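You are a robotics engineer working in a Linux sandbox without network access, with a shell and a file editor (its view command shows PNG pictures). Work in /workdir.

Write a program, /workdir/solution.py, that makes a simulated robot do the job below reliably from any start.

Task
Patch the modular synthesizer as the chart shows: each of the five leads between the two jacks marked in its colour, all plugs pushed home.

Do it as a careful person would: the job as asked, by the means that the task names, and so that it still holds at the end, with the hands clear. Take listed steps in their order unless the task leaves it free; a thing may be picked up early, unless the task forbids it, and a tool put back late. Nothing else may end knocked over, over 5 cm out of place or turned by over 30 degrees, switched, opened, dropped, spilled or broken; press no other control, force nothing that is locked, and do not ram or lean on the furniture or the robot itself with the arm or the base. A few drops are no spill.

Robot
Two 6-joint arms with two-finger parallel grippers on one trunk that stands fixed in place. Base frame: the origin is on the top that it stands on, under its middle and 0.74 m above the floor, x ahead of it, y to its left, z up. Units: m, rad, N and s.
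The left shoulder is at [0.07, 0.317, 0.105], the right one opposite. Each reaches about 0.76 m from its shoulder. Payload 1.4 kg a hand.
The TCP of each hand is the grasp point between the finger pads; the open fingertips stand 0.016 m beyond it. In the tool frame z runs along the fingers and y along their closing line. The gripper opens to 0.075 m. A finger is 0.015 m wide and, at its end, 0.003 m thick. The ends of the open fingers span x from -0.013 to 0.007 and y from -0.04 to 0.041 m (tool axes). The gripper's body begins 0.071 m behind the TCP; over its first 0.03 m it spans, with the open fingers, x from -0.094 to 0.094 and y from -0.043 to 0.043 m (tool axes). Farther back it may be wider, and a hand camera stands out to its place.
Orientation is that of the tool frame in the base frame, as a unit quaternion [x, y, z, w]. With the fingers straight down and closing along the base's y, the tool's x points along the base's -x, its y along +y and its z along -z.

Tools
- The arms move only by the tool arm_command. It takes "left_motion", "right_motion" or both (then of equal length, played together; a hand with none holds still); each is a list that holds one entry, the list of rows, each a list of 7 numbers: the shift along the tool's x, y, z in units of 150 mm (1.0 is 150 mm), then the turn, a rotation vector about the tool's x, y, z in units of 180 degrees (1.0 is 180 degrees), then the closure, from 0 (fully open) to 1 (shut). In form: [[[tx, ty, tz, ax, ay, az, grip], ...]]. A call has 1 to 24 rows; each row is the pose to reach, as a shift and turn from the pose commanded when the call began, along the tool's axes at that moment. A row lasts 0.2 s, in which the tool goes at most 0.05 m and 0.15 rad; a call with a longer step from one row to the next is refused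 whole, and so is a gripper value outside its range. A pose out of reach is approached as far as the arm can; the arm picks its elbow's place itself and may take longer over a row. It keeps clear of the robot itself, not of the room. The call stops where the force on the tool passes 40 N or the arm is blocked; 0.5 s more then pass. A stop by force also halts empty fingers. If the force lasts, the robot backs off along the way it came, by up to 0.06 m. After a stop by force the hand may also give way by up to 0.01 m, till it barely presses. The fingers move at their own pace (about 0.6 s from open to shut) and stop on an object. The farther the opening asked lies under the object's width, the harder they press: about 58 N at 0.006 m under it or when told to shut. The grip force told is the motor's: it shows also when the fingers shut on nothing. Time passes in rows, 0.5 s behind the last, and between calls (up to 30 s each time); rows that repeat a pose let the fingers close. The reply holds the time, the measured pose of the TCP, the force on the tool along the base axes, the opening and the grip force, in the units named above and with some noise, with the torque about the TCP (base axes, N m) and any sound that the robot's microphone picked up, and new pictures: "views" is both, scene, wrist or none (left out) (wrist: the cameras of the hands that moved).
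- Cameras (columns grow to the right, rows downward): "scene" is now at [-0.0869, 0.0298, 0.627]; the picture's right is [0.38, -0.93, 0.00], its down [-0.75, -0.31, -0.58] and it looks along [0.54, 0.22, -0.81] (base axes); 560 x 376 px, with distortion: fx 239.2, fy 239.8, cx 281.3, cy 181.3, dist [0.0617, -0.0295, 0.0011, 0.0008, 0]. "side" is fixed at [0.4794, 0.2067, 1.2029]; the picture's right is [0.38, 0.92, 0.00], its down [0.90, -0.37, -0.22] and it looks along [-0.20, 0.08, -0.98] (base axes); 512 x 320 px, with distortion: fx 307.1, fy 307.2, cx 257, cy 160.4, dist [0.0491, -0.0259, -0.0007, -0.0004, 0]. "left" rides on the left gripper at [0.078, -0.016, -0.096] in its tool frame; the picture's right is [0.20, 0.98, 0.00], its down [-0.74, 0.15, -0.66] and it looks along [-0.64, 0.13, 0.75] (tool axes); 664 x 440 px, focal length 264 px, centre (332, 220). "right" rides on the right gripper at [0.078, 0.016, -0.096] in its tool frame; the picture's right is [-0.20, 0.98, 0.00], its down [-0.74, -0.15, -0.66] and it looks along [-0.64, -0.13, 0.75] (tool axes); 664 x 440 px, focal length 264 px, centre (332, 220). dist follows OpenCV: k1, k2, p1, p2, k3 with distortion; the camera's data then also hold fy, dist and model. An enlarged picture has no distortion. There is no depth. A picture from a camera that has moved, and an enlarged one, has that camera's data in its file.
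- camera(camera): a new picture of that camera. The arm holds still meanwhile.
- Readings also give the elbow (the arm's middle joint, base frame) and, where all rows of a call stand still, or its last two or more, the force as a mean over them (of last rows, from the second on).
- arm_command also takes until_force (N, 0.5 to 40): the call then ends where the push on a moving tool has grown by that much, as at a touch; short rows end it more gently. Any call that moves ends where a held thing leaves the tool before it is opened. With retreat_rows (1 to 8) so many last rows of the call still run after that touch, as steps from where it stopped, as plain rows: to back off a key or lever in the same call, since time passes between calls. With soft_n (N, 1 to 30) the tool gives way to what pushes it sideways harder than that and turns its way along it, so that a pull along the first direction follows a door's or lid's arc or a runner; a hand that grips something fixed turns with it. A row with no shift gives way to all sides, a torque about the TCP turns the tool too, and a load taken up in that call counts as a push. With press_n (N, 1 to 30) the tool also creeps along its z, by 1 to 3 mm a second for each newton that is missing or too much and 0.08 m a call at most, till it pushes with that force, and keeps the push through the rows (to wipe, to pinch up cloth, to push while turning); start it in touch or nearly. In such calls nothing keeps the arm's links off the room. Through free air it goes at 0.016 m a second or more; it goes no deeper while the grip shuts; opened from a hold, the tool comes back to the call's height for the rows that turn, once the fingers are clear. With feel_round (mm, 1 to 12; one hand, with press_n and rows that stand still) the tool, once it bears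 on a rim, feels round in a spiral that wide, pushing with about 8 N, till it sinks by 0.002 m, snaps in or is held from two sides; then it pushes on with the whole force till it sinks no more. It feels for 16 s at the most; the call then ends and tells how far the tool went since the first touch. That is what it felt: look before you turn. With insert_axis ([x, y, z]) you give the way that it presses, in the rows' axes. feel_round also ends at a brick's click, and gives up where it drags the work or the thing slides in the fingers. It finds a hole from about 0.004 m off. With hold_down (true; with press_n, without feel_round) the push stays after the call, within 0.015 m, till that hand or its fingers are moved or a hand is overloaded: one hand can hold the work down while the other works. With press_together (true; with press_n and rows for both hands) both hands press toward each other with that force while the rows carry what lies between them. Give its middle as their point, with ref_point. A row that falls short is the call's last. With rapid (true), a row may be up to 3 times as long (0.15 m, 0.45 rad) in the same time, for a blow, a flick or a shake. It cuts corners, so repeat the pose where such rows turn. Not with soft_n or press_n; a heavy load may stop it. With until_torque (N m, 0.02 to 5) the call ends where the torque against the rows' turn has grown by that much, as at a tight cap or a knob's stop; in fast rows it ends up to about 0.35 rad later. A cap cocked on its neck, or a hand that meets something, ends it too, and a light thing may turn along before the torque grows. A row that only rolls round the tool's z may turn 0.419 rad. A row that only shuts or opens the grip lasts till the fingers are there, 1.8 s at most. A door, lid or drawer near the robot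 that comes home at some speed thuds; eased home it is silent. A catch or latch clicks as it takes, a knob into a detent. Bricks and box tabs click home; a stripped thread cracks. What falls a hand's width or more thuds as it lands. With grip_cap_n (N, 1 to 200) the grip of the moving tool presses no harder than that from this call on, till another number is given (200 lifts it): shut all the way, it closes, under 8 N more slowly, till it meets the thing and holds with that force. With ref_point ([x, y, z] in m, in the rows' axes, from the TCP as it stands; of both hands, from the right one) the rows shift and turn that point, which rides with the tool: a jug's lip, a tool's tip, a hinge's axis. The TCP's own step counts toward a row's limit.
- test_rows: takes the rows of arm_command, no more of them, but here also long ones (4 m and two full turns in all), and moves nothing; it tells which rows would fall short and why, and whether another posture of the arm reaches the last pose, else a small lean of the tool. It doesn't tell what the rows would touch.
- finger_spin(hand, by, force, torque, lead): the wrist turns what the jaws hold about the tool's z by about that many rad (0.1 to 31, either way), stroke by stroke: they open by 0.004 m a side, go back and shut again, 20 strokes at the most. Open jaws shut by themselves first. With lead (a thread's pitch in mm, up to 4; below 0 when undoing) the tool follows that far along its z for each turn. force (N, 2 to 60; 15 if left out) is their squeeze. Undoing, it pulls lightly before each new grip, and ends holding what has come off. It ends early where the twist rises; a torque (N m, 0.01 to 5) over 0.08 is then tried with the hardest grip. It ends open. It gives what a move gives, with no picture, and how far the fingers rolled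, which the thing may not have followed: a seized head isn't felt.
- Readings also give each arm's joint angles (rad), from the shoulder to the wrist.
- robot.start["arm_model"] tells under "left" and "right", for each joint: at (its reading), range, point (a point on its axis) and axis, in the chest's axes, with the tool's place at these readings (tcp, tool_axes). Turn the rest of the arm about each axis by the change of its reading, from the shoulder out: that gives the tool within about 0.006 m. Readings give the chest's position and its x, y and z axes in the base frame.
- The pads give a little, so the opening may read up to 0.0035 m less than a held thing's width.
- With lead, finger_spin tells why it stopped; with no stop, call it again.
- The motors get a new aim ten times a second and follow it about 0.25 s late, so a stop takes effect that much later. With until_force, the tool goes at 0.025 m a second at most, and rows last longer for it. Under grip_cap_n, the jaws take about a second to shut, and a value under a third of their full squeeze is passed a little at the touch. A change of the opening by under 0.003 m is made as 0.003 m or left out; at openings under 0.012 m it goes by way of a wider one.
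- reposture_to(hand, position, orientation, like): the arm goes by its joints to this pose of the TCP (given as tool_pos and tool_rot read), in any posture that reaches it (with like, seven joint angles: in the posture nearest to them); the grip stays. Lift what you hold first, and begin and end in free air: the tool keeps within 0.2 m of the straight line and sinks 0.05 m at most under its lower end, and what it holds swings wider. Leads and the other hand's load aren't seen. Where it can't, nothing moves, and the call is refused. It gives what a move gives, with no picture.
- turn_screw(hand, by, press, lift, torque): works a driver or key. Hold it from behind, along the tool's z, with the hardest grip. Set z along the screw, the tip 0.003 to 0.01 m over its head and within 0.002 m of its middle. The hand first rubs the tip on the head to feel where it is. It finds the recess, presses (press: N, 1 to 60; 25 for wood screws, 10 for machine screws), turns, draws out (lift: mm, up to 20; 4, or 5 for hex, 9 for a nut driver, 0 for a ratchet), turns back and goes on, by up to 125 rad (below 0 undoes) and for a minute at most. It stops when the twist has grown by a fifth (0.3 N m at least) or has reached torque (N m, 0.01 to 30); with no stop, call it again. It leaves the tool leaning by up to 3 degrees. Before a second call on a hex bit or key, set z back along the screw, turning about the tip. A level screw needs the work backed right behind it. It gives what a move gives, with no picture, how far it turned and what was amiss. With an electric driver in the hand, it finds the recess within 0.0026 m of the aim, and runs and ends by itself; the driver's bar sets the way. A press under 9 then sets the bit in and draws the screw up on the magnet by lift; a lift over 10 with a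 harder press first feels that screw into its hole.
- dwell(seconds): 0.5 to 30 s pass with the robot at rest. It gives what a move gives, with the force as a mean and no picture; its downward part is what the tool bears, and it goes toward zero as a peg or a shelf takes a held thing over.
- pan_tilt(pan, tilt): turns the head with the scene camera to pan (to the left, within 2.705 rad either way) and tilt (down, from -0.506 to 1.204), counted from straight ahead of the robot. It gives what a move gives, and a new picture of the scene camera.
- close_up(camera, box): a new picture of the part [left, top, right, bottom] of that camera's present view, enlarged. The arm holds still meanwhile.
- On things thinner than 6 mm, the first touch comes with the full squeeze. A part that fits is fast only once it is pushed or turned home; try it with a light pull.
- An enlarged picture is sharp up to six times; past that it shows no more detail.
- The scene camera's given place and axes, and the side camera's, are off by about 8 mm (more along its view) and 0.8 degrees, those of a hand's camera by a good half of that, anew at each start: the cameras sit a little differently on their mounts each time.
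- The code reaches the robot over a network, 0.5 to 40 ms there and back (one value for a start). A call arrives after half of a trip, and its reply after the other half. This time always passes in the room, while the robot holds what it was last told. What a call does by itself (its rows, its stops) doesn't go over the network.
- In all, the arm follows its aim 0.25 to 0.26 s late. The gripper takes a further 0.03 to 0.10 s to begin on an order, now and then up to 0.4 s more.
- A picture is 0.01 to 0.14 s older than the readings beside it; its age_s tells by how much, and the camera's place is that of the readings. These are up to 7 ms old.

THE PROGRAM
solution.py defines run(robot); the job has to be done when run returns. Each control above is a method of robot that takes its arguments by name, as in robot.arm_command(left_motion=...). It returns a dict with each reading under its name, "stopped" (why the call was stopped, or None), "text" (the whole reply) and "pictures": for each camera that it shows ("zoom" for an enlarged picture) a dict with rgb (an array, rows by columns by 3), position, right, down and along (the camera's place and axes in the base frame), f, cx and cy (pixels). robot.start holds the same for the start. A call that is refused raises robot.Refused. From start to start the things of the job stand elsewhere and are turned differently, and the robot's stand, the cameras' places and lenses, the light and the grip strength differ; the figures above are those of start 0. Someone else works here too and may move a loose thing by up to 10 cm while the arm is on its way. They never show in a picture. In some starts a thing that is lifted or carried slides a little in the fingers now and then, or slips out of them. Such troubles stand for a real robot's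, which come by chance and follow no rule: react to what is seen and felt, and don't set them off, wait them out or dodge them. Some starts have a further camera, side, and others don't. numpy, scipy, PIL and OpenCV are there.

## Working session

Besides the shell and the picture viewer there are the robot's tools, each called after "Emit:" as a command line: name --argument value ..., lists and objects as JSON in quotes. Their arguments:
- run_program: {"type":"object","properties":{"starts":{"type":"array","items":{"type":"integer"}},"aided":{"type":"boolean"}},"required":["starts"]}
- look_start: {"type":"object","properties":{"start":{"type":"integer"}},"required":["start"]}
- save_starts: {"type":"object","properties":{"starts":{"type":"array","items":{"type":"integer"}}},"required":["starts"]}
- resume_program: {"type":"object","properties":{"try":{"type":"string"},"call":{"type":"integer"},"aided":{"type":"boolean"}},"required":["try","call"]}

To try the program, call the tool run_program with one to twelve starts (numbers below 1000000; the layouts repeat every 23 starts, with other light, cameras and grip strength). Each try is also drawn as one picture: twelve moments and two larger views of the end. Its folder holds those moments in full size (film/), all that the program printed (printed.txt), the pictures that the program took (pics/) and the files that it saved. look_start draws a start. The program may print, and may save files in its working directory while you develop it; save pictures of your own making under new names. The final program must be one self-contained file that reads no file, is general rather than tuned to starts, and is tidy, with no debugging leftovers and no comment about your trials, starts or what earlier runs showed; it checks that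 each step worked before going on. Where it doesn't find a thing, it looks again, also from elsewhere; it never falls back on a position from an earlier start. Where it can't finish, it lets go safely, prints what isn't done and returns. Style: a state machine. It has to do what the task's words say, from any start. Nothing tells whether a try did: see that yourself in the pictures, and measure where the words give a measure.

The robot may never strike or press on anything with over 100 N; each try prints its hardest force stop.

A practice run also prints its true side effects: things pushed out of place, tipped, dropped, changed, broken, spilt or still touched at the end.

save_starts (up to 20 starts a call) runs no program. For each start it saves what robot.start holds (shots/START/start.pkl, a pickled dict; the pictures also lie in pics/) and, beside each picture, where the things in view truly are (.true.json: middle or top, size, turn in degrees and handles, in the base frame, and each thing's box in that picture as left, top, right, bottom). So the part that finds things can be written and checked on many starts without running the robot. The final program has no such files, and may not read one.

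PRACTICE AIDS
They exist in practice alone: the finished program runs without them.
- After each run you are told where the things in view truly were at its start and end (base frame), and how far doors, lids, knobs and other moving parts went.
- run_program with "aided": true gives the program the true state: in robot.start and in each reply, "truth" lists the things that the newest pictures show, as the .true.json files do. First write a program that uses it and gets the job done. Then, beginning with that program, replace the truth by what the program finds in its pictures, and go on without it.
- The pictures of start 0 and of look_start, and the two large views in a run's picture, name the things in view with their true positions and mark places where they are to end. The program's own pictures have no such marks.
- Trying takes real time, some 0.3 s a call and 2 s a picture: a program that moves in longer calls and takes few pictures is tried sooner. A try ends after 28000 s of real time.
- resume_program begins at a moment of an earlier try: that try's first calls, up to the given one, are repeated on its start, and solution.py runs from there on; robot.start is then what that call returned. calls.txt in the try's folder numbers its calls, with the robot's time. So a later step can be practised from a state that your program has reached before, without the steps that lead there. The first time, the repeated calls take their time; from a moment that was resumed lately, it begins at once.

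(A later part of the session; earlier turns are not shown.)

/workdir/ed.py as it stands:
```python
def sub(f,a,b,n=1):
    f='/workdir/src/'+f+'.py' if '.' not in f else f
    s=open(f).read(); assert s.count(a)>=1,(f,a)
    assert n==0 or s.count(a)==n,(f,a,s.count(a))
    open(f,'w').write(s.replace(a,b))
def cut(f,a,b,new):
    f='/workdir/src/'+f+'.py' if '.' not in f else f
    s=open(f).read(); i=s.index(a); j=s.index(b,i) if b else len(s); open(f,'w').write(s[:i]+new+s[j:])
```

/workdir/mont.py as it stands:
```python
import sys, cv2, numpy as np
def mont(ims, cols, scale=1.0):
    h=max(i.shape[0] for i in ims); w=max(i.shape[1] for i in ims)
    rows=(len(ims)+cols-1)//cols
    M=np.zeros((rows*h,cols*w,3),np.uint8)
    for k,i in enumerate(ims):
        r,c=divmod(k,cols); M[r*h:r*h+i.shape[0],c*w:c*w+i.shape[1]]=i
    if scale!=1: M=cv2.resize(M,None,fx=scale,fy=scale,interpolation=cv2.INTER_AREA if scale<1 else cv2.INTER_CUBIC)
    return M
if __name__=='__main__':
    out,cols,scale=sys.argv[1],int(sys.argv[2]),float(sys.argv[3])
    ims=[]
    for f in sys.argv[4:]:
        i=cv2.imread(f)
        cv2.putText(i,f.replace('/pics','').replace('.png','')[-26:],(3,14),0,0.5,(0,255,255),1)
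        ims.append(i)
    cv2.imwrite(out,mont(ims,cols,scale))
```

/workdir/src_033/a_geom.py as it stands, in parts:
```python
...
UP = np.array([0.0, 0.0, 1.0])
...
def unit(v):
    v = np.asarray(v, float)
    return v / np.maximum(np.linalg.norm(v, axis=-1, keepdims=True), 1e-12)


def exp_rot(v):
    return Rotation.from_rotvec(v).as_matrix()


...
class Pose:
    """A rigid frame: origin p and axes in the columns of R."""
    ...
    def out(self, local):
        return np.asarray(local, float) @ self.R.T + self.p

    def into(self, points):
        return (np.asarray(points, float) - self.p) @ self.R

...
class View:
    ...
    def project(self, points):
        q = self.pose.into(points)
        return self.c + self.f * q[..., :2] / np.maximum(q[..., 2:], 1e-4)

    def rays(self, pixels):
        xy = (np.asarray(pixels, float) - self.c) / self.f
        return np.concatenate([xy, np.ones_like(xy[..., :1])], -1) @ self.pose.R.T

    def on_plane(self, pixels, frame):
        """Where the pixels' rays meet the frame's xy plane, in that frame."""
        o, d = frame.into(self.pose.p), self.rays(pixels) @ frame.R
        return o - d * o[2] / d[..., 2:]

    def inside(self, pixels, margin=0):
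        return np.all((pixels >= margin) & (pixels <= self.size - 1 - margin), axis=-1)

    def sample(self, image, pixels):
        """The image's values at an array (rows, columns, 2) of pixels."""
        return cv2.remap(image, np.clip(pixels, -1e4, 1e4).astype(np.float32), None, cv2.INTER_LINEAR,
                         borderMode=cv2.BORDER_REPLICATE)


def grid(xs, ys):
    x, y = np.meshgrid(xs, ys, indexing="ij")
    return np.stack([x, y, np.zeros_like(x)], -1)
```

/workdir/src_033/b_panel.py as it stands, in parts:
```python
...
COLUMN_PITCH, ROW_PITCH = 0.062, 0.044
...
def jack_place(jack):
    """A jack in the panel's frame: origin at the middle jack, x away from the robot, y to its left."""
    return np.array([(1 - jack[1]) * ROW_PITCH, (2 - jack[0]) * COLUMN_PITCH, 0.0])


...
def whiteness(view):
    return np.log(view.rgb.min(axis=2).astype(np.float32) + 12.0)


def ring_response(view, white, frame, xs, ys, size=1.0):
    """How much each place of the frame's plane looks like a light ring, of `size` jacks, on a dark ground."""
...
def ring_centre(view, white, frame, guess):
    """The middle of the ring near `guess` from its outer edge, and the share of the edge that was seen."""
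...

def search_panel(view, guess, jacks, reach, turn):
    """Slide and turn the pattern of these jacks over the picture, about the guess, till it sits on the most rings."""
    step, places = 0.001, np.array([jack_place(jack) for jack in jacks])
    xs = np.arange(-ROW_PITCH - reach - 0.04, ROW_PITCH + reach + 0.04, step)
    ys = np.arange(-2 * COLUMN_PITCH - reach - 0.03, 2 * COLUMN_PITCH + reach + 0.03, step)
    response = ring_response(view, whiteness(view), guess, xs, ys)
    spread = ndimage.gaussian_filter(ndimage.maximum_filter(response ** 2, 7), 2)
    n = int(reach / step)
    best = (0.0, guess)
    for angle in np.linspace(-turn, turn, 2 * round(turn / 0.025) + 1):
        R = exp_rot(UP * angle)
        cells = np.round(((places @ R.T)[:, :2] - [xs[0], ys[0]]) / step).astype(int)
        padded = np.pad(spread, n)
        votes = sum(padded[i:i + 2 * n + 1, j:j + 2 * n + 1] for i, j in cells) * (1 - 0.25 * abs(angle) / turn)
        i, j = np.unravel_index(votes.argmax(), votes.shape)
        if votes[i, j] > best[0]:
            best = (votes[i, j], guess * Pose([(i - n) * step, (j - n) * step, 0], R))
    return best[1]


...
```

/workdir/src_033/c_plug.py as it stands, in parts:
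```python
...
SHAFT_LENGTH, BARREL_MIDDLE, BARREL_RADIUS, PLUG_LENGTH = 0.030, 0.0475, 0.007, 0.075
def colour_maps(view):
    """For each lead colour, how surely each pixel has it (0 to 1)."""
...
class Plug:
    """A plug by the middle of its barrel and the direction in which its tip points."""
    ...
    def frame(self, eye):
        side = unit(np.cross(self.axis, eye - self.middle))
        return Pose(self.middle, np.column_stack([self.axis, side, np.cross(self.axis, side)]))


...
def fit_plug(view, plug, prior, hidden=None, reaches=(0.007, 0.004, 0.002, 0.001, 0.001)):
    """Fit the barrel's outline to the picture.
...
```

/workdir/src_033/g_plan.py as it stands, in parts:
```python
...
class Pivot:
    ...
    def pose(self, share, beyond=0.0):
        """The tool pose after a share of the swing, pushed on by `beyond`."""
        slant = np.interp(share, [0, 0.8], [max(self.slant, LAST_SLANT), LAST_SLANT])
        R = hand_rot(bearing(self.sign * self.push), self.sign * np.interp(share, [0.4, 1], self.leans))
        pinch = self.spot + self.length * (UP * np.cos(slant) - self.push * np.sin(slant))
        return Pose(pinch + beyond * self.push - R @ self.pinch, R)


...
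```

```bash
cd /workdir; sed -n 1,411p src/c_plug.py
```

```text
# ------------------------------------------------------------------ colours and plugs

# Log ratios red/green and blue/green.
CHROMA = {"red": [(1.35, -0.25), (0.85, -0.10)], "yellow": [(0.18, -1.0)], "green": [(-0.72, -0.85)],
          "blue": [(-0.52, 0.60)], "purple": [(0.68, 0.74)], "ground": [(0.23, -0.42), (0.04, -0.08), (0.58, -0.50)]}

# Outlines as (distance behind the tip, radius).
SHAFT = [(0.0, 0.0017), (0.0025, 0.0032), (0.030, 0.0032)]
BARREL = [(0.030, 0.006), (0.031, 0.007), (0.062, 0.007), (0.065, 0.0052)]
BOOT = [(0.065, 0.0042), (0.075, 0.0028)]
SHAFT_LENGTH, BARREL_MIDDLE, BARREL_RADIUS, PLUG_LENGTH = 0.030, 0.0475, 0.007, 0.075


def colour_maps(view):
    """For each lead colour, how surely each pixel has it (0 to 1)."""
    if not hasattr(view, "maps"):
        log = np.log(cv2.GaussianBlur(view.rgb.astype(np.float32), (0, 0), 0.7) + 7.0)
        a, b = log[..., 0] - log[..., 1], log[..., 2] - log[..., 1]
        weights = {name: sum(np.exp(-np.hypot(a - p, b - q) / 0.09) for p, q in shades) for name, shades in CHROMA.items()}
        total = sum(weights.values()) + 1e-30
        view.maps = {name: (weight / total).astype(np.float32) for name, weight in weights.items() if name != "ground"}
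    return view.maps


class Plug:
    """A plug by the middle of its barrel and the direction in which its tip points."""

    def __init__(self, colour, middle, axis, score=0.0):
        self.colour, self.middle, self.axis, self.score = colour, np.array(middle, float), unit(axis), score

    def point(self, behind_tip):
        return self.middle + (BARREL_MIDDLE - behind_tip) * self.axis

    @property
    def tip(self):
        return self.point(0.0)

    def moved(self, pose):
        return Plug(self.colour, pose.out(self.middle), pose.R @ self.axis, self.score)

    def shifted(self, delta):
        return Plug(self.colour, self.middle + delta, self.axis, self.score)

    def frame(self, eye):
        side = unit(np.cross(self.axis, eye - self.middle))
        return Pose(self.middle, np.column_stack([self.axis, side, np.cross(self.axis, side)]))


def silhouette(view, frame, outline, count):
    """Evenly spread points (in the plug's frame), pixels and outward normals of a turned part's silhouette."""
    angles = np.linspace(0, 2 * np.pi, 48, endpoint=False)
    points = np.concatenate([np.column_stack([0 * angles + BARREL_MIDDLE - s, r * np.cos(angles), r * np.sin(angles)])
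                             for s, r in outline])
    pixels = view.project(frame.out(points))
    order = cv2.convexHull(pixels.astype(np.float32), returnPoints=False).ravel()
    order = np.r_[order, order[0]]
    along = np.r_[0, np.cumsum(np.linalg.norm(np.diff(pixels[order], axis=0), axis=1))]
    at = (np.arange(count) + 0.5) / count * along[-1]
    local = np.column_stack([np.interp(at, along, points[order, k]) for k in range(3)])
    edge = np.diff(pixels[order], axis=0)[np.clip(np.searchsorted(along, at) - 1, 0, len(order) - 2)]
    normals = unit(np.column_stack([edge[:, 1], -edge[:, 0]]))
    spots = view.project(frame.out(local))
    normals *= np.sign(np.sum(normals * (spots - spots.mean(axis=0)), axis=1))[:, None]
    return local, spots, normals, pixels[order[:-1]].astype(np.float32)


def barrel_outline(view, frame):
    """The border of the coloured patch that the barrel makes in the picture."""
    local, spots, normals, hull = silhouette(view, frame, BARREL, 100)
    nearer = BOOT if frame.into(view.pose.p)[0] < 0 else SHAFT
    local2, spots2, normals2, hull2 = silhouette(view, frame, nearer, 40)

    def depth(polygon, pixels):
        return np.array([cv2.pointPolygonTest(polygon, (float(u), float(v)), True) for u, v in pixels])

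    pixel = view.f * 0.001 / frame_depth(view, frame)
    free, cut = depth(hull2, spots) < -0.3 * pixel, depth(hull, spots2) > 0.8 * pixel
    return np.r_[local[free], local2[cut]], np.r_[spots[free], spots2[cut]], np.r_[normals[free], -normals2[cut]]


def frame_depth(view, frame):
    return max(view.pose.into(frame.p)[2], 0.02)


def colour_edges(view, colour, spots, normals, reach, width):
    """Along each normal, the offset at which the colour ends, and how clearly."""
    step = max(width / 6, 0.25)
    n, k = int(reach / step) + 1, max(int(round(width / step)), 2)
    offsets = np.arange(-n - 2 * k, n + 2 * k + 1) * step
    pixels = spots[:, None] + offsets[None, :, None] * normals[:, None]
    member = view.sample(colour_maps(view)[colour], pixels)
    sums = np.cumsum(member, axis=1)
    at = np.arange(2 * k, 2 * k + 2 * n + 1)
    drop = ((sums[:, at - 1] - sums[:, at - 1 - k]) - (sums[:, at + k] - sums[:, at])) / k
    best = at[np.argmax(drop - 0.15 * np.abs(offsets[at]) / reach, axis=1)]
    clarity = np.clip(drop.max(axis=1), 0, 1) * view.inside(pixels[:, [0, -1]]).all(axis=1)
    rgb = view.sample(view.rgb, pixels).astype(float)
    window = np.take_along_axis(rgb, (best[:, None] + np.arange(-k, k + 1))[..., None], axis=1)
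    inner, outer = window[:, :k // 2 + 1].mean(axis=1), window[:, -(k // 2 + 1):].mean(axis=1)
    contrast = inner - outer
    share = np.sum((window - outer[:, None]) * contrast[:, None], axis=2) / (np.sum(contrast ** 2, axis=1) + 1)[:, None]
    return offsets[best] + (np.clip(share, 0, 1).sum(axis=1) - k - 0.5) * step, clarity


def fit_plug(view, plug, prior, hidden=None, reaches=(0.007, 0.004, 0.002, 0.001, 0.001)):
    """Fit the barrel's outline to the picture.

    `prior` gives a plug's deviations from what is known, in standard deviations, and `hidden` tells which
    points of the outline may be covered. The result's score is the share of the outline that fits.
    """
    for reach in reaches:
        frame = plug.frame(view.pose.p)
        scale = view.f / frame_depth(view, frame)
        local, spots, normals = barrel_outline(view, frame)
        if hidden is not None:
            free = ~hidden(frame.out(local))
            local, spots, normals = local[free], spots[free], normals[free]
        if len(local) < 12:
            return Plug(plug.colour, plug.middle, plug.axis)
        offset, clarity = colour_edges(view, plug.colour, spots, normals, reach * scale, max(0.0008 * scale, 2.0))
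        edges, weight = spots + offset[:, None] * normals, np.clip((clarity - 0.25) / 0.35, 0, 1)
        doubt = max(0.15 * reach * scale, 0.5)

        def moved(x):
            return frame * Pose(x[:3], exp_rot([0.0, x[3], x[4]]))

        def misses(x):
            return np.sum((view.project(moved(x).out(local)) - edges) * normals, axis=1)

        def residuals(x):
            miss, pose = misses(x) / doubt, moved(x)
            robust = np.sign(miss) * np.sqrt(np.log1p(miss ** 2))
            return np.r_[0.5 * weight * robust, prior(Plug(plug.colour, pose.p, pose.R[:, 0]))]

        x = least_squares(residuals, np.zeros(5), x_scale=[0.001] * 3 + [0.03] * 2, max_nfev=25).x
        score = np.mean((weight > 0.3) & (np.abs(misses(x)) < max(0.0005 * scale, 1.0)))
        plug = Plug(plug.colour, moved(x).p, moved(x).R[:, 0], score)
    return plug


def bar_kernel(angle, step, along, across):
    """An averaging kernel over a bar that spans `along` in the direction `angle`, and `across` on both sides."""
    n = int(np.hypot(max(np.abs(along)), across[1]) / step) + 1
    dx, dy = np.mgrid[-n:n + 1, -n:n + 1] * step
    u, v = dx * np.cos(angle) + dy * np.sin(angle), np.abs(dy * np.cos(angle) - dx * np.sin(angle))
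    bar = (u >= along[0]) & (u <= along[1]) & (v >= across[0]) & (v <= across[1])
    return (bar / bar.sum()).astype(np.float32)


def tip_evidence(view, plug):
    """Positive if the dark boot and the cord lie at the plug's tail and the bare shaft at its tip."""
    side = unit(np.cross(plug.axis, view.pose.p - plug.middle))

    def strip(image, distances, width):
        points = plug.middle + np.multiply.outer(distances, plug.axis)[:, None] \
            + np.multiply.outer(np.linspace(-width, width, 9), side)
        return view.sample(image, view.project(points)).astype(float)

    def tailness(sign):
        light = strip(view.rgb, sign * np.linspace(0.021, 0.026, 6), 0.002).max(axis=2)
        cord = strip(colour_maps(view)[plug.colour], sign * np.linspace(0.030, 0.042, 7), 0.004).max(axis=1)
        return cord.mean() - 0.7 * np.log(np.percentile(light, 70) + 15)

    return tailness(-1) - tailness(1)


def colour_beyond(view, plug):
    """How much the colour goes on past the barrel's two ends (0 to 2), as it does along a cord near the camera."""
    frame = plug.frame(view.pose.p)
    _, spots, normals, _ = silhouette(view, frame, BARREL, 100)
    outside = view.sample(colour_maps(view)[plug.colour],
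                          (spots + normals * 0.003 * view.f / frame_depth(view, frame))[None])[0]
    forwards = normals @ unit(view.project(plug.tip) - view.project(plug.middle))
    return outside[forwards > 0.7].mean() + outside[forwards < -0.7].mean()


def resting_height(axis):
    """How high the middle of a plug is over what it rests on."""
    return max(-BARREL_MIDDLE * axis[2] + 0.001, BARREL_RADIUS * np.hypot(*axis[:2]) + 0.015 * abs(axis[2]))


def off_surface(plug, height):
    """By how many standard deviations a plug fails to rest on a level surface; it may hang by its cord."""
    gap = (plug.middle[2] - resting_height(plug.axis) - height) / 0.003
    return 1.5 * np.sqrt(np.log1p(gap ** 2)) if gap > 0 else gap


def tracked_plug(view, known, height):
    """The plug that lies or hangs about as it did when it was seen from elsewhere."""
    def prior(plug):
        return [off_surface(plug, height), *(plug.axis - known.axis) / 0.1, *(plug.middle - known.middle) / 0.015]

    shifts = [0 * UP] + [0.011 * heading(angle) for angle in np.radians(np.arange(0, 360, 60))]
    guesses = [fit_plug(view, known.shifted(shift), prior, reaches=(0.006, 0.003)) for shift in shifts]
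    plug = fit_plug(view, max(guesses, key=lambda guess: guess.score), prior, reaches=(0.002, 0.001))
    plug.score -= 0.25 * colour_beyond(view, plug)
    return plug


def resting_plug(view, colour, place, along, height):
    """The plug, lying or propped on its tip, that best explains a bar seen at `place` on a level surface."""
    def prior(plug):
        return [off_surface(plug, height), plug.axis[2] / 0.3]

    def merit(plug):
        return plug.score + 0.2 * np.clip(tip_evidence(view, plug), -1, 0.7) - 0.1 * abs(plug.axis[2])

    sight = unit(place - view.pose.p)
    across = unit(sight - sight @ along * along)
    guesses = []
    for share in np.sin(np.radians([0, 22, 45, 70])) / -across[2]:
        for sign in (1, -1) if share < 1 else ():
            axis = share * across + sign * np.sqrt(1 - share ** 2) * along
            middle = place + sight * (height + resting_height(axis) - place[2]) / sight[2]
            guesses.append(fit_plug(view, Plug(colour, middle, axis), prior, reaches=(0.005, 0.0025)))
    return max((fit_plug(view, plug, prior, reaches=(0.002, 0.001)) for plug in sorted(guesses, key=merit)[-3:]), key=merit)


def lying_plugs(view, colour, centre, half, height, in_sight):
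    """The plugs of a colour on a level surface, within `half` of `centre`, at places that `in_sight` allows."""
    step = 0.001
    xs, ys = (np.arange(c - half, c + half, step) for c in centre[:2])
    places = grid(xs, ys) + UP * (height + BARREL_RADIUS)
    pixels = view.project(places)
    member = view.sample(colour_maps(view)[colour], pixels) * (view.inside(pixels) & in_sight(places))
    solid = member
    for operation, size in ((cv2.MORPH_CLOSE, 3), (cv2.MORPH_OPEN, 9)):
        solid = cv2.morphologyEx(solid, operation, cv2.getStructuringElement(cv2.MORPH_ELLIPSE, (size, size)))
    if solid.max() < 0.5:
        return []
    angles = np.radians(np.arange(0, 180, 10))
    match = np.array([cv2.filter2D(0.5 * (member + solid), -1, bar_kernel(a, step, (-0.018, 0.018), (0, 0.0062)))
                      - 0.7 * cv2.filter2D(solid, -1, bar_kernel(a, step, (-0.018, 0.018), (0.012, 0.016)))
                      for a in angles])
    best, plugs = match.max(axis=0), []
    for _ in range(4):
        i, j = np.unravel_index(best.argmax(), best.shape)
        if best[i, j] < 0.4:
            break
        along, offset = heading(angles[match[:, i, j].argmax()]), places - places[i, j]
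        bar = (np.abs(offset @ along) < 0.034) & (np.abs(offset @ np.cross(UP, along)) < 0.012)
        best[bar] = 0
        weight = solid[bar] * (solid[bar] > 0.4) + 1e-9
        plugs.append(resting_plug(view, colour, weight @ places[bar] / weight.sum(), along, height))
        plugs[-1].score -= 0.25 * colour_beyond(view, plugs[-1])
    return plugs


def litter_round(view, plug, colours):
    """Places round a plug, at its height, where the picture shows other parts of leads of these colours."""
    places = plug.middle + grid(*[np.arange(-0.07, 0.07, 0.002)] * 2).reshape(-1, 3)
    pixels, scale = view.project(places), view.f / view.pose.into(plug.middle)[2]
    own = np.any([rod_distance(pixels, *view.project([plug.point(a), plug.point(b)])) < radius * scale
                  for a, b, radius in ((0.0, 0.102, 0.005), (0.034, 0.062, 0.0095))], axis=0)
    member = view.sample(sum(colour_maps(view)[colour] for colour in colours), pixels[None])[0]
    return places[(member > 0.6) & view.inside(pixels) & ~own]


def standing_plug(view, colour, panel, jack):
    """The plug that stands in a jack; its `rise` tells by how much it is short of home."""
    def prior(plug):
        return np.r_[(panel.into(plug.middle) - jack_place(jack))[:2] / 0.0003, (plug.axis @ panel.R)[:2] / 0.02]

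    middles = [panel.out(jack_place(jack) + UP * (BARREL_MIDDLE - depth)) for depth in (SHAFT_LENGTH, 0.021, 0.012)]
    plug = max((fit_plug(view, Plug(colour, middle, -panel.R[:, 2]), prior, reaches=(0.004, 0.002, 0.0015))
                for middle in middles), key=lambda fit: fit.score)
    plug.rise = panel.into(plug.middle)[2] - BARREL_MIDDLE + SHAFT_LENGTH
    return plug


def caught_cords(view, panel, jack):
    """Cords that run out from under a standing plug's barrel, the clearest first.

    Each is given by its place a little way out, its direction, and the side on which it passes the shaft (panel's frame).
    """
    foot, eye, runs = jack_place(jack), panel.into(view.pose.p), []
    for angle, turn, slope in product(np.radians(np.arange(0, 360, 10)), np.radians([-120, -90, -65, 65, 90, 120]), (0, 0.25, 0.5)):
        runs.append((foot + 0.0055 * heading(angle) + 0.002 * UP, unit(heading(angle + turn) + slope * UP), heading(angle)))
    starts, ways, sides = np.transpose(runs, (1, 0, 2))
    points = starts[:, None] + np.linspace(0.003, 0.024, 15)[:, None] * ways[:, None]
    flank = 0.0042 * unit(np.cross(ways[:, None], eye - points))
    spot, top = view.project(panel.out([foot + 0.002 * UP, foot + 0.036 * UP]))
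    pixels = [view.project(panel.out(points + k * flank)) for k in (0, -1, 1)]
    seen = rod_distance(pixels[0], spot, top) > 0.0085 * view.f / np.linalg.norm(eye - foot)
    scores = np.max([np.sum(seen * (view.sample(member, pixels[0]) - 0.7 * view.sample(member, pixels[1])
                                    - 0.7 * view.sample(member, pixels[2])), axis=1)
                     for member in colour_maps(view).values()], axis=0) / np.maximum(seen.sum(axis=1), 9)
    cords = []
    for k in np.argsort(-scores):
        if scores[k] > 0.5 and all(ways[k] @ way < 0.5 for _, way, _ in cords):
            cords.append((starts[k] + 0.023 * ways[k], ways[k], sides[k]))
    return cords


# Where the pads hold a plug, in the tool frame, and how far behind its tip: by the barrel, the cord or the shaft.
PINCH, FINGERTIP = np.array([-0.002, 0.0, 0.011]), 0.016
PINCH_AT, CORD_AT, SHAFT_AT = 0.051, 0.088, 0.016
RADIUS_AT = {PINCH_AT: BARREL_RADIUS, CORD_AT: 0.0022, SHAFT_AT: 0.0032}
# The outline of a finger's end as its hand's camera sees it, from the pad round to the back (x, y beyond the pad, z).
FINGER_END = np.array([(-0.012, 0.0001, 0.0075), (-0.005, 0.0001, 0.0155), (0.0062, 0.0001, 0.0155),
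                       (0.0065, 0.0025, 0.0155), (0.007, 0.0052, 0.0)])


def fingers_offset(view, opening):
    """How far off their place the open fingers' ends are seen, in a view given in the tool frame; None if they are not seen."""
    millimetre = 0.001 * view.f / view.pose.into(PINCH)[2]
    light = np.log(cv2.GaussianBlur(view.rgb.astype(np.float32).mean(axis=2), (0, 0), 0.4 * millimetre) + 25)
    slopes = np.dstack(np.gradient(light)[::-1]) * millimetre
    shifts = millimetre * grid(*[np.arange(-12, 12, 0.15)] * 2).reshape(-1, 3)[:, :2]
    ends, rays = [], []
    for side in (-1, 1):
        corners = (FINGER_END + [0, opening / 2, 0]) * [1, side, 1]
        pixels = view.project(corners)
        spots = np.linspace(pixels[:-1], pixels[1:], 13)[1::2].reshape(-1, 2)
        normals = np.tile(side * unit(np.diff(pixels, axis=0)) @ [[0, -1], [1, 0]], (6, 1))
        slope = view.sample(slopes, shifts[:, None] + spots)
        match = np.mean(np.sum(slope * normals, axis=2) / (np.linalg.norm(slope, axis=2) + 0.15), axis=1)
        if match.max() < 0.58:
            return None
        ends.append(corners[2])
        rays.append(view.rays(pixels[2] + shifts[match.argmax()]))
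    lengths, miss = np.linalg.lstsq(np.c_[-rays[0], rays[1]], ends[1] - ends[0], rcond=None)[:2]
    offset = view.pose.p + (lengths @ rays - ends[0] - ends[1]) / 2
    return offset if np.sqrt(miss.sum()) < 0.0015 and np.linalg.norm(offset) < 0.025 else None


def pitch_in_hand(held):
    """The angle from the fingers' direction to a held plug's, counted towards the camera's side."""
    return float(np.arctan2(held.axis[0], held.axis[2]))


def pinch_on(held):
    """The point of a held plug's axis that lies between the pads."""
    return held.middle + (PINCH - held.middle) @ held.axis * held.axis


def plug_in_hand(colour, pitch, pinch=PINCH, behind_tip=PINCH_AT):
    axis = np.array([np.sin(pitch), 0, np.cos(pitch)])
    return Plug(colour, pinch + (behind_tip - BARREL_MIDDLE) * axis, axis)


def shaft_end(view, plug):
    """The pixel of the plug's tip, by the outline of the shaft's end near where it is expected; None if it is not seen."""
    _, spots, normals, _ = silhouette(view, plug.frame(view.pose.p), SHAFT[:2] + [(0.010, SHAFT[1][1])], 60)
    tip, millimetre = view.project(plug.tip), 0.001 * view.f / view.pose.into(plug.tip)[2]
    ahead = unit(tip - view.project(plug.middle))
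    light = np.log(cv2.GaussianBlur(view.rgb.astype(np.float32).mean(axis=2), (0, 0), 0.2 * millimetre) + 10)
    slopes = np.dstack(np.gradient(light)[::-1]) * millimetre
    steps = grid(np.arange(-12, 13, 0.2), np.arange(-1, 1.1, 0.2)).reshape(-1, 3)[:, :2]
    shifts = millimetre * steps @ [ahead, [-ahead[1], ahead[0]]]

    def edge(part, beyond=0.0):
        slope = view.sample(slopes, shifts[:, None] + spots[part] + beyond * millimetre * ahead)
        return np.mean((np.sum(slope * normals[part], axis=2) ** 2 / (np.sum(slope ** 2, axis=2) + 0.0005)) ** 3, axis=1)

    cap, sides = normals @ ahead > 0.3, np.abs(normals @ ahead) < 0.15
    match = 0.6 * edge(cap) + 0.4 * edge(sides) - 0.3 * edge(sides, 7.0) - 0.015 * np.abs(steps[:, 0] - 1)
    return tip + shifts[match.argmax()] if match.max() > 0.55 else None


def held_plug(view, expected):
    """The plug between the fingers, from a hand camera's view whose pose is given in the tool frame."""
    maps = colour_maps(view)
    member, foreign = maps[expected.colour], cv2.dilate(sum(maps.values()) - maps[expected.colour], np.ones((15, 15)))

    def hidden(points):
        eye = view.pose.p
        at_fingertips = points[:, 0] + np.maximum(points[:, 2] - FINGERTIP, 0) * (eye[0] - points[:, 0]) / (points[:, 2] - eye[2])
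        return ((points[:, 1] - points[:, 1].mean()) * np.sign(eye[1]) > 0.0042) & (at_fingertips < 0.011) \
            | (view.sample(foreign, view.project(points)[None])[0] > 0.9)

    def prior(plug):
        miss = np.cross(plug.middle - PINCH, plug.axis)[1]
        return [plug.middle[1] / 0.002, plug.axis[1] / 0.025, miss / 0.005, (plug.middle - PINCH) @ plug.axis / 0.015]

    def unmoved(plug):
        return np.r_[plug.middle - expected.middle, plug.tip - expected.tip] / 0.0001

    def merit(plug):
        swing = abs(wrap(pitch_in_hand(plug) - pitch_in_hand(expected)))
        return plug.score - 0.1 * swing - expected.score * min(0.6 * swing + 30 * np.linalg.norm(plug.tip - expected.tip), 0.15)

    along, across = np.mgrid[-0.027:0.0271:0.003, -0.0105:0.0106:0.007]
    sign, guesses = np.where((np.abs(along) < 0.017) & (np.abs(across) < 0.007), 1.0, -0.7), []
    for pitch in pitch_in_hand(expected) + np.radians(np.arange(-108, 109, 6)):
        for behind_tip in np.arange(0.033, 0.0651, 0.004):
            plug = plug_in_hand(expected.colour, pitch, pinch_on(expected), behind_tip)
            points = plug.frame(view.pose.p).out(np.stack([along, across, 0 * along], -1))
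            guesses.append((np.sum(view.sample(member, view.project(points)) * sign), pitch, plug))
    guesses.sort(key=lambda guess: -guess[0])
    other = next(guess for guess in guesses if abs(guess[1] - guesses[0][1]) > 0.35)
    fits = [fit_plug(view, plug, prior, hidden) for plug in (guesses[0][2], other[2], expected)]
    best = max(*fits, *(fit_plug(view, expected, known, hidden, (0.0015, 0.001)) for known in (prior, unmoved)), key=merit)
    if best.score < 0.7:
        nearby = [plug_in_hand(expected.colour, pitch_in_hand(expected) + change, PINCH + [x, 0, z], BARREL_MIDDLE)
                  for change, x, z in product((-0.4, 0, 0.4), (-0.008, 0, 0.008), (-0.008, 0, 0.008))]
        fits = sorted((fit_plug(view, plug, prior, hidden, (0.005, 0.003)) for plug in nearby), key=merit)
        best = max(best, *(fit_plug(view, plug, prior, hidden, (0.002, 0.001, 0.001)) for plug in fits[-4:]), key=merit)
    for change, slide in product((-0.13, 0.13), (-0.004, 0.004)):
        if best.score < 0.85:
            axis = exp_rot([0, change, 0]) @ best.axis
            best = max(best, fit_plug(view, Plug(best.colour, best.middle + slide * axis, axis), prior, hidden), key=merit)
    end = shaft_end(view, best) if abs(pitch_in_hand(best)) < 0.5 else None
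    if end is None:
        return best
    lead = 0.0011 * np.cross([0, 1, 0], unit(best.tip - view.pose.p))  # the barrel's outline puts the tip that far short
    whole = fit_plug(view, best, lambda plug: np.r_[prior(plug), view.project(plug.tip + lead) - end], hidden,
                     (0.004, 0.002, 0.001, 0.001))
    return whole.shifted(lead) if whole.score > 0.6 * best.score else best
```

```bash
cd /workdir; cat dev.py; cat lg.sh st.sh seg.sh res.sh pic.py; for d in runs/033_*; do echo $d; grep -n -B3 "jacks are not seen" $d/log.txt | grep "pic call" | cut -c1-60; done
```

```text
import glob,json,time,pickle,sys
for _f in sorted(glob.glob('/workdir/src/*.py')): exec(compile(open(_f).read(),_f,'exec'))
from util import load,save
from mont import mont
def V(f): return View(load(f))
def true_panel(c,yaw):
    R=exp_rot(UP*np.radians(yaw+90)); return Pose(np.array([c[0],c[1],PANEL_Z])+R@[-0.028,0,0],R)
def draw(v,plugs,im=None):
    im=v.rgb.copy() if im is None else im
    for p in plugs:
        fr=p.frame(v.pose.p)
        for o in (BARREL,SHAFT,BOOT):
            h=silhouette(v,fr,o,10)[3]
            cv2.polylines(im,[np.round(h*8).astype(np.int32)],True,(0,255,255),1,cv2.LINE_AA,3)
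        u=v.project(p.middle); cv2.putText(im,'%.2f'%p.score,(int(u[0])+12,int(u[1])),0,0.4,(255,255,255),1)
    return im
def truth(s):
    T={}
    for f in sorted(glob.glob('/workdir/shots/%d/pics/*.true.json'%s)):
        d=json.load(open(f))
        for t in (d if isinstance(d,list) else d.get('things',d)): T[(t['name'],tuple(t['centre']))]=t
    return list(T.values())
def start_of(s):
    class R: start=pickle.load(open('/workdir/shots/%d/start.pkl'%s,'rb'))
    return R
def panel_of(s):
    t=[t for k in range(s%23,40,23) for t in truth(k) if 'synth' in t['name']]; return true_panel(t[0]['centre'],t[0]['yaw']) if t else None
def ps(p): return None if p is None else '%s %s tilt%d dir%d pitch%.1f s%.2f'%(p.colour,p.middle.round(4),np.degrees(np.arccos(-p.axis[2])),np.degrees(bearing(p.axis)),np.degrees(pitch_in_hand(p)),p.score)
def room_of(s,panel=None):
    R=start_of(s); room=Room([Arm(R,'left'),Arm(R,'right')]); room.panel=panel or panel_of(s); room.chart=chart_frame(room.panel); return room
np.set_printoptions(precision=4,suppress=True,linewidth=200)
def snap(run,call,name='*'):
    f=sorted(glob.glob('/workdir/runs/%s/state_%s_%s.pkl'%(run,call,name)),key=__import__('os').path.getmtime)[-1]
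    class U(pickle.Unpickler):
        def persistent_load(s,i): return None if i in('robot','big') else globals()[i]
    return U(open(f,'rb')).load()[0]
#!/bin/bash
# lg.sh [run] : compact log
d=${1:-$(ls -dt runs/* | head -1)}; [ -d "$d" ] || d=runs/$d
sed -E 's/  +/ /g; s/\[ /[/g; s/ \]/]/g; s/([ \[-])0\./\1./g; s/ F \[[^]]*\]//; s/array\(//g; s/ ax\[[^]]*\]//g' $d/log.txt | tr -d "'" | cut -c1-${W:-150}
#!/bin/bash
# st.sh RUN : one-line story of states
./lg.sh $1 | awk '/^==/{ if($2=="choose_lead"){printf "\n[%s] ",$5} else if($2=="search"||$2=="revisit"){printf "%s:%s ",$2,$3} else if($2!="choose_jack"&&$2!="withdraw"&&$2!="check"&&$2!="take"){printf "%s%s ",substr($2,1,4),($2=="turn_plug"||$2=="take_aim"||$2=="lay_down")?$5:""} } /^HITCH/{printf "<<%s>> ",substr($0,7,28)}'; echo
#!/bin/bash
# seg.sh RUN FROM TO : log between state headers with these call numbers
./lg.sh $1 | awk -v a=$2 -v b=$3 '/^==/{f=($5>=a&&$5<b)} f' | grep -v "${X:-route\|pic call}"
#!/bin/bash
# res.sh RUN CALL EXP : build solution.py that resumes from a snapshot (variable BLOB)
cd /workdir
cat src/*.py dbg.py > solution.py
python3 -c "
import glob,zlib,base64
f=sorted(glob.glob('runs/$1/state_$2_*.pkl'),key=lambda f:__import__('os').path.getmtime(f))[-1]; import sys; print(f,file=sys.stderr)
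print('BLOB=%r'%base64.b64encode(zlib.compress(open(f,'rb').read())))" >> solution.py
cat exp/$3.py >> solution.py
python3 -m py_compile solution.py
# pic.py cols scale RUN:call[,call..] ...  -> v/a.png with the first picture at or after each call
import sys,glob,re,cv2,os
from mont import mont
def table(run):
    calls=[int(m.group(1)) for m in re.finditer(r'pic call (\d+)',open('runs/%s/log.txt'%run).read())]
    files=sorted((f for f in glob.glob('runs/%s/pics/*.png'%run) if not os.path.basename(f).startswith('000')),key=lambda f:int(os.path.basename(f).split('_')[0]))
    if len(calls)!=len(files): print('mismatch',len(calls),len(files)); files=files[-len(calls):]
    return list(zip(calls,files))
if __name__=='__main__':
    ims=[]
    for a in sys.argv[3:]:
        run,cs=a.split(':'); T=table(run)
        for c in cs.split(','):
            k,f=next((k,f) for k,f in T if k>=int(c)); i=cv2.imread(f); print(k,f)
            cv2.putText(i,'%s c%d'%(run[-7:],k),(3,22),0,0.8,(0,255,255),2); ims.append(i)
    cv2.imwrite('v/a.png',mont(ims,int(sys.argv[1]),float(sys.argv[2])))
runs/033_start10
runs/033_start13
runs/033_start14
2525-      pic call 1721 camera left ('r', [0.24, 0.342, 0.0
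2571-      pic call 1745 camera left ('r', [0.24, 0.342, 0.0
2617-      pic call 1769 camera left ('r', [0.24, 0.342, 0.0
2663-      pic call 1793 camera left ('r', [0.24, 0.342, 0.0
2953-      pic call 1992 camera left ('r', [0.24, 0.342, 0.0
runs/033_start19
runs/033_start4
runs/033_start8
```

```bash
cd /workdir; ./st.sh 033_start14 | sed 's/search://g; s/appr clos/ac/g; s/alig ente regr pres lift/OK/g; s/ carr / /g' | tail -14; python3 pic.py 2 0.9 033_start14:1721,1817,1992,2016
```

```text
[1733] revisit:red <<the jacks are not seen>> reco lift 
[1750] insp 
[1757] revisit:red <<the jacks are not seen>> reco lift 
[1774] insp 
[1781] revisit:red <<the jacks are not seen>> reco lift 
[1798] insp 
[1805] revisit:red regr pres regr pres free lift 
[1879] revisit:red regr free <<SNAG>> shed <<SNAG>> shed lift 
[1920] insp 
[1933] revisit:red regr pres regr pres free <<the jacks are not seen>> reco lift 
[1997] insp 
[2012] revisit:red lift 
[2032] insp 
[2039] fini 
1721 runs/033_start14/pics/1790_left.png
1817 runs/033_start14/pics/1887_left.png
1992 runs/033_start14/pics/2064_left.png
2024 runs/033_start14/pics/2096_left.png
```

View /workdir/v/a.png

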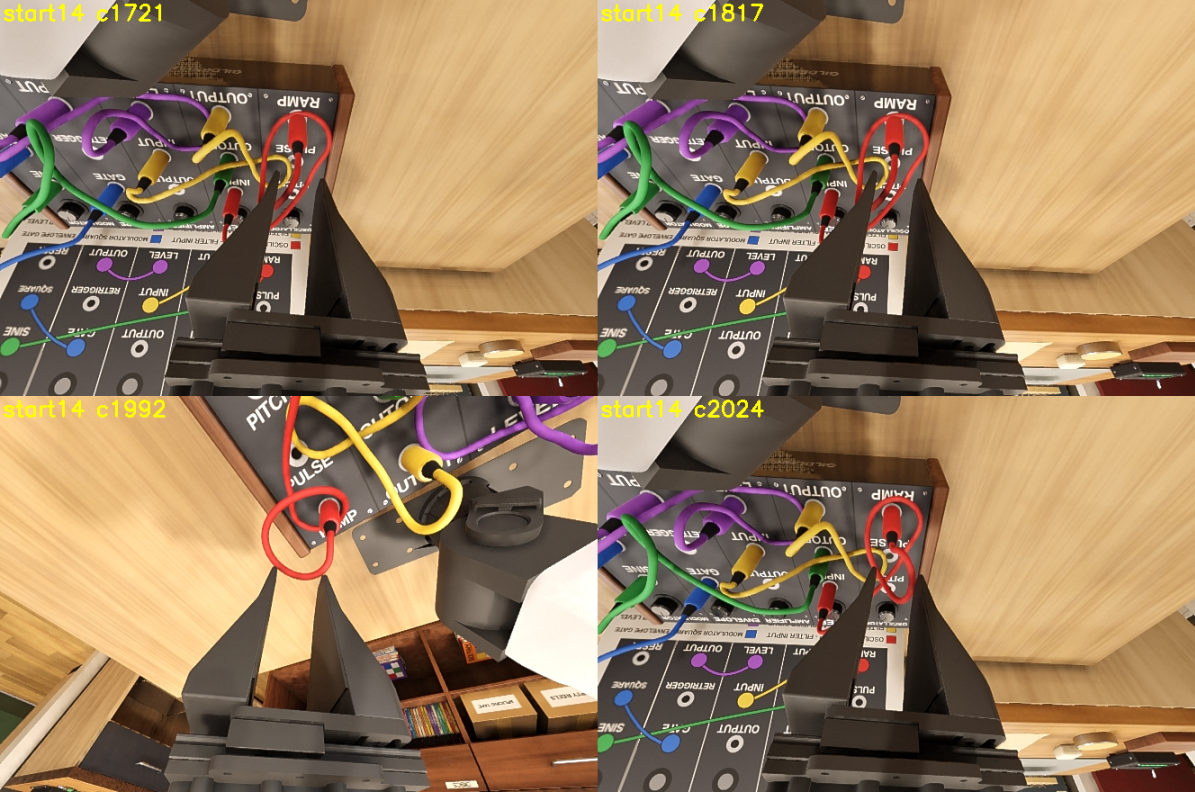

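```bash
cd /workdir; cat src/d_chart.py; python3 - <<'E'
exec(open('ed.py').read())
# move search_panel/fit_panel behind the plugs
s=open('src/b_panel.py').read(); i=s.index('\n\ndef search_panel'); open('src/b_panel.py','w').write(s[:i])
open('src/cc_find.py','w').write('''

# ------------------------------------------------------------------ finding the panel

def plug_response(view, colour, frame, xs, ys):
    """How much each place of the frame's plane looks like the foot of a plug of this colour that is home."""
    places = grid(xs, ys)
    across = unit(np.cross(UP, places - frame.into(view.pose.p)))
    response = 0.0
    for height, (aside, weight) in product((0.003, 0.0175, 0.032), ((-0.011, -1), (-0.004, 1), (0, 1), (0.004, 1), (0.011, -1))):
        pixels = view.project(frame.out(places + height * UP + aside * across))
        response += weight / 9 * view.sample(colour_maps(view)[colour], pixels) * view.inside(pixels)
    return 0.5 * np.maximum(response, 0)


def search_panel(view, guess, jacks, reach, turn, plugs=()):
    """Slide and turn the panel over the picture, about the guess, till it suits most of these jacks' rings and the plugs.

    `plugs` are those that are home, as (jack, colour).
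    """
    step, marks = 0.001, [(jack, None) for jack in jacks] + list(plugs)
    xs = np.arange(-ROW_PITCH - reach - 0.04, ROW_PITCH + reach + 0.04, step)
    ys = np.arange(-2 * COLUMN_PITCH - reach - 0.03, 2 * COLUMN_PITCH + reach + 0.03, step)
    responses = {colour: plug_response(view, colour, guess, xs, ys) for _, colour in plugs}
    responses[None] = ring_response(view, whiteness(view), guess, xs, ys)
    n = int(reach / step)
    spreads = {kind: np.pad(ndimage.gaussian_filter(ndimage.maximum_filter(response ** 2, 7), 2), n)
               for kind, response in responses.items()}
    best = (0.0, guess)
    for angle in np.linspace(-turn, turn, 2 * round(turn / 0.025) + 1):
        R, votes = exp_rot(UP * angle), 0.0
        for jack, kind in marks:
            i, j = np.round(((R @ jack_place(jack))[:2] - [xs[0], ys[0]]) / step).astype(int)
            votes += spreads[kind][i:i + 2 * n + 1, j:j + 2 * n + 1] * (1 - 0.25 * abs(angle) / turn)
        i, j = np.unravel_index(votes.argmax(), votes.shape)
        if votes[i, j] > best[0]:
            best = (votes[i, j], guess * Pose([(i - n) * step, (j - n) * step, 0], R))
    return best[1]


def ring_mark(view, white, panel, jack, window):
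    """A jack's place, the pixel of its ring within `window` of there, and the share of the ring that is seen."""
    place, offsets = jack_place(jack), np.arange(-window - 0.012, window + 0.0121, 0.001)
    if view.inside(view.project(panel.out(place)), 4):
        response = ring_response(view, white, panel, place[0] + offsets, place[1] + offsets)[12:-12, 12:-12]
        i, j = np.unravel_index(response.argmax(), response.shape)
        if response[i, j] > 0.1:
            centre, share = ring_centre(view, white, panel, place + [offsets[12 + i], offsets[12 + j], 0])
            if share > 0.45:
                return place, view.project(panel.out(centre)), share
    return None


def plug_mark(view, panel, jack, colour, window):
    """The place of the barrel's middle of a plug that is home, its pixel near there, and what that is worth beside a ring."""
    place = jack_place(jack) + UP * (BARREL_MIDDLE - SHAFT_LENGTH)
    guess = Plug(colour, panel.out(place), -panel.R[:, 2])

    def prior(plug):
        return np.r_[(plug.axis - guess.axis) / 0.03, (plug.middle - guess.middle) / 0.005]

    if view.inside(view.project(guess.middle), 20):
        plug = fit_plug(view, guess, prior, reaches=(min(window, 0.006), 0.002, 0.0015))
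        if plug.score > 0.55:
            return place, view.project(plug.middle), 0.4 * plug.score
    return None


def fit_panel(view, guess, jacks, tilt_doubt, plugs=()):
    """The panel's pose from these jacks' rings and, where few are seen, the plugs; also the jacks that bear it out."""
    white, panel, seen = whiteness(view), guess, {}
    for window in (0.011, 0.005, 0.002):
        marks = {jack: ring_mark(view, white, panel, jack, window) for jack in jacks}
        if sum(map(bool, marks.values())) < 3:
            marks.update({jack: plug_mark(view, panel, jack, colour, window) for jack, colour in plugs})
        marks = {jack: mark for jack, mark in marks.items() if mark}
        if not marks:
            return guess, {}
        places, pixels, weights = map(np.array, zip(*marks.values()))

        def moved(x):
            return guess * Pose(x[:3], exp_rot(x[3:]))

        def misses(x):
            return (view.on_plane(pixels, moved(x), places[:, 2:]) - places)[:, :2]

        def residuals(x):
            doubts = [0.02, 0.02, 0.01, tilt_doubt, tilt_doubt, 0.1]
            return np.r_[(misses(x) * weights[:, None]).ravel() / 0.0003, x / doubts]

        x = least_squares(residuals, np.zeros(6), loss="soft_l1", x_scale=0.01).x
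        x = least_squares(residuals, x, loss="cauchy", f_scale=2.0, x_scale=0.01).x
        panel = moved(x)
        seen = {jack: weight for jack, weight, miss in zip(marks, weights, misses(x)) if np.linalg.norm(miss) < 0.001}
    return (panel, seen) if seen else (guess, {})
''')
sub('a_geom','''    def on_plane(self, pixels, frame):
        """Where the pixels' rays meet the frame's xy plane, in that frame."""
        o, d = frame.into(self.pose.p), self.rays(pixels) @ frame.R
        return o - d * o[2] / d[..., 2:]''','''    def on_plane(self, pixels, frame, height=0.0):
        """Where the pixels' rays come to a height over the frame's xy plane, in that frame."""
        o, d = frame.into(self.pose.p), self.rays(pixels) @ frame.R
        return o + d * (height - o[2]) / d[..., 2:]''')
E
ls src; cat util.py; sed -n 2505,2530p runs/033_start14/log.txt | cut -c1-170
```

```text
# ------------------------------------------------------------------ the chart

MARK_PLACES = JACK_PLACES * [0.049 / ROW_PITCH, 0.0745 / COLUMN_PITCH, 0]
CHART_LEAN = np.radians(20)


def chart_frame(panel, ahead=0.0, left=0.0, up=0.0, turn=0.0):
    """A chart standing behind the synthesizer: origin at its middle mark, x up its face, y to the left."""
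    R = exp_rot(UP * (bearing(panel.R[:, 0]) + turn)) @ exp_rot([0, CHART_LEAN - np.pi / 2, 0])
    return Pose(panel.out([0.186 + ahead, left, 0.068 + up]), R)


def read_chart(view, panel):
    """The chart's frame and, for each colour, the two jacks marked in it; None if that is not clear."""
    nominal, step = chart_frame(panel), 0.001
    xs, ys = np.arange(-0.12, 0.12, step), np.arange(-0.34, 0.34, step)
    light = np.log(view.rgb.max(axis=2).astype(np.float32) + 12.0)
    response = ring_response(view, light, nominal, xs, ys, size=1.2)
    wide = ndimage.gaussian_filter(ndimage.maximum_filter(response, 5), 1.5)

    def fit(x, image):
        spots = view.on_plane(view.project(chart_frame(panel, *x).out(MARK_PLACES)), nominal)
        return ndimage.map_coordinates(image, ((spots[:, :2] - [xs[0], ys[0]]) / step).T, order=1)

    smooth = ndimage.gaussian_filter(response, 1.0)
    guesses = [(ahead, left, 0.0, turn) for ahead in np.arange(-0.03, 0.05, 0.006)
               for left in np.arange(-0.12, 0.12, 0.004) for turn in np.arange(-0.15, 0.16, 0.05)]
    x = max(guesses, key=lambda x: fit(x, wide).sum())
    for image in (wide, smooth):
        simplex = x + np.r_[np.zeros((1, 4)), np.diag([0.003, 0.003, 0.003, 0.03])]
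        x = minimize(lambda x: -fit(x, image).sum(), x, method="Nelder-Mead", options={"initial_simplex": simplex}).x
    chart = chart_frame(panel, *x)
    patch = grid(*[np.linspace(-0.004, 0.004, 5)] * 2).reshape(-1, 3)
    pixels = view.project(chart.out(MARK_PLACES[:, None] + patch))
    marked = {colour: [jack for jack, share in zip(JACKS, view.sample(member, pixels).mean(axis=1)) if share > 0.5]
              for colour, member in colour_maps(view).items()}
    if np.sum(fit(x, smooth) > 0.15) < 14 or any(len(jacks) != 2 for jacks in marked.values()):
        return None
    return chart, marked
a_geom.py
b_panel.py
c_plug.py
cc_find.py
d_chart.py
e_arm.py
f_room.py
g_plan.py
h_job.py
import json,cv2,numpy as np
np.set_printoptions(precision=4,suppress=True,linewidth=170)
def load(f):
    f=f.replace('.png','')
    p=json.load(open(f+'.json'))
    p={k:(np.array(v,float) if isinstance(v,list) else v) for k,v in p.items()}
    p['rgb']=cv2.imread(f+'.png')[:,:,::-1].copy(); return p
def ray(p,u,v):
    d=p['along']+p['right']*(u-p['cx'])/p['f']+p['down']*(v-p['cy'])/p['f']; return d/np.linalg.norm(d)
def onz(p,u,v,z):
    d=ray(p,u,v); return p['position']+d*(z-p['position'][2])/d[2]
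def tri(*obs):
    A=np.zeros((3,3));b=np.zeros(3)
    for p,u,v in obs:
        d=ray(p,u,v); M=np.eye(3)-np.outer(d,d); A+=M; b+=M@p['position']
    return np.linalg.solve(A,b)
def rect(p,o,ex,ey,w,h,res):
    X,Y=np.meshgrid(np.arange(w)*res,np.arange(h)*res)
    P=o+X[...,None]*ex+Y[...,None]*ey-p['position']; z=P@p['along']
    return cv2.remap(p['rgb'],(p['cx']+p['f']*(P@p['right'])/z).astype('f4'),(p['cy']+p['f']*(P@p['down'])/z).astype('f4'),cv2.INTER_CUBIC)
def save(f,rgb): cv2.imwrite(f,np.ascontiguousarray(rgb[...,::-1]) if rgb.ndim==3 else rgb)
    l  t1670.9 p [0.152 0.387 0.087] z [-0.1  -0.15 -0.98] f118 err [ 0.1  0.3 -5. ] F [ 0.3 -0.1 -7.4] o 0.0029 59.3
    l  t1671.8 p [0.152 0.386 0.088] z [-0.1  -0.15 -0.98] f117 err [-0.8 -0.5 -3.6] F [ 0.1 -0.7 -2.2] o 0.0238 0.1
== lift_clear red call 1706 t1672
    l T t1672.6 p [0.153 0.388 0.111] z [-0.   -0.09 -1.  ] f116 err [ 0.4  1.1 -0.8] F [ 1.  -0.8 -2.8] o 0.0238 0.0
    l T t1673.5 p [0.152 0.387 0.133] z [ 0.18  0.01 -0.98] f116 err [-0.5  0.9  0.9] F [-0.3 -0.9  0.5] o 0.0238 0.1
    l T t1674.3 p [0.154 0.387 0.152] z [ 0.26  0.06 -0.96] f115 err [1.5 0.2 0.3] F [0.  2.6 1.7] o 0.0238 0.1
    l T t1675.3 p [0.152 0.387 0.171] z [ 0.39  0.13 -0.91] f115 err [-0.3  0.7 -0.5] F [ 0.5 -2.6 -2.9] o 0.0238 0.0
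    l T t1676.1 p [0.152 0.388 0.191] z [ 0.43  0.15 -0.89] f114 err [ 0.1  1.6 -0.6] F [-0.2  0.   1.8] o 0.0238 0.0
    l T t1676.9 p [0.151 0.388 0.21 ] z [ 0.5   0.19 -0.84] f114 err [-1.3  1.5 -1.3] F [ 0.7 -0.7  0. ] o 0.0238 0.1
      pic call 1713 close_up scene ('r', [0.24, 0.342, 0.074], 0) ('r', [0.149, 0.399, 0.078], 0)
== choose_lead red call 1713 t1677
== revisit red call 1713 t1677
      route 6 gap 0.059 top 0.21
    l T t1678.6 p [0.15  0.391 0.208] z [ 0.46  0.19 -0.86] f122 err [-0.2  0.  -0. ] F [-0.4  2.4  0.2] o 0.0238 0.0
    l T t1679.5 p [0.149 0.395 0.204] z [ 0.42  0.19 -0.89] f131 err [ 0.1 -0.3 -0.1] F [-0.2 -1.8 -3.2] o 0.0238 0.1
    l T t1680.4 p [0.148 0.398 0.2  ] z [ 0.37  0.19 -0.91] f140 err [ 0.7 -0.1  0.2] F [ 0.2 -0.2 -1.1] o 0.0238 0.1
    l T t1681.4 p [0.148 0.401 0.196] z [ 0.31  0.18 -0.93] f150 err [ 0.6  0.3 -0.3] F [-0.7  0.7 -0.7] o 0.0238 0.0
    l T t1682.3 p [0.147 0.403 0.193] z [ 0.26  0.17 -0.95] f159 err [ 0.2 -0.5 -0.7] F [-0.1 -1.2 -0.5] o 0.0238 0.1
    l T t1683.4 p [0.148 0.405 0.19 ] z [ 0.21  0.15 -0.97] f168 err [ 0.3 -0.9 -0.3] F [-0.5  1.3  1.2] o 0.0238 0.0
    l  t1684.5 p [0.144 0.402 0.161] z [ 0.07  0.04 -1.  ] f169 err [ 0.5 -0.7  1.1] F [-0.9  0.3 -0.4] o 0.0238 0.1
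      pic call 1721 camera left ('r', [0.24, 0.342, 0.074], 0) ('r', [0.149, 0.399, 0.078], 0)
      panel [0.214  0.2826 0.066 ] [ 0.   0.  -7.3] 0
HITCH the jacks are not seen
== recover red call 1721 t1684
    l  t1685.6 p [0.144 0.402 0.16 ] z [ 0.06  0.04 -1.  ] f169 err [ 0.1 -0.6  0.5] F [ 0.  -0.5 -0.5] o 0.0328 0.1
== lift_clear red call 1722 t1686
```

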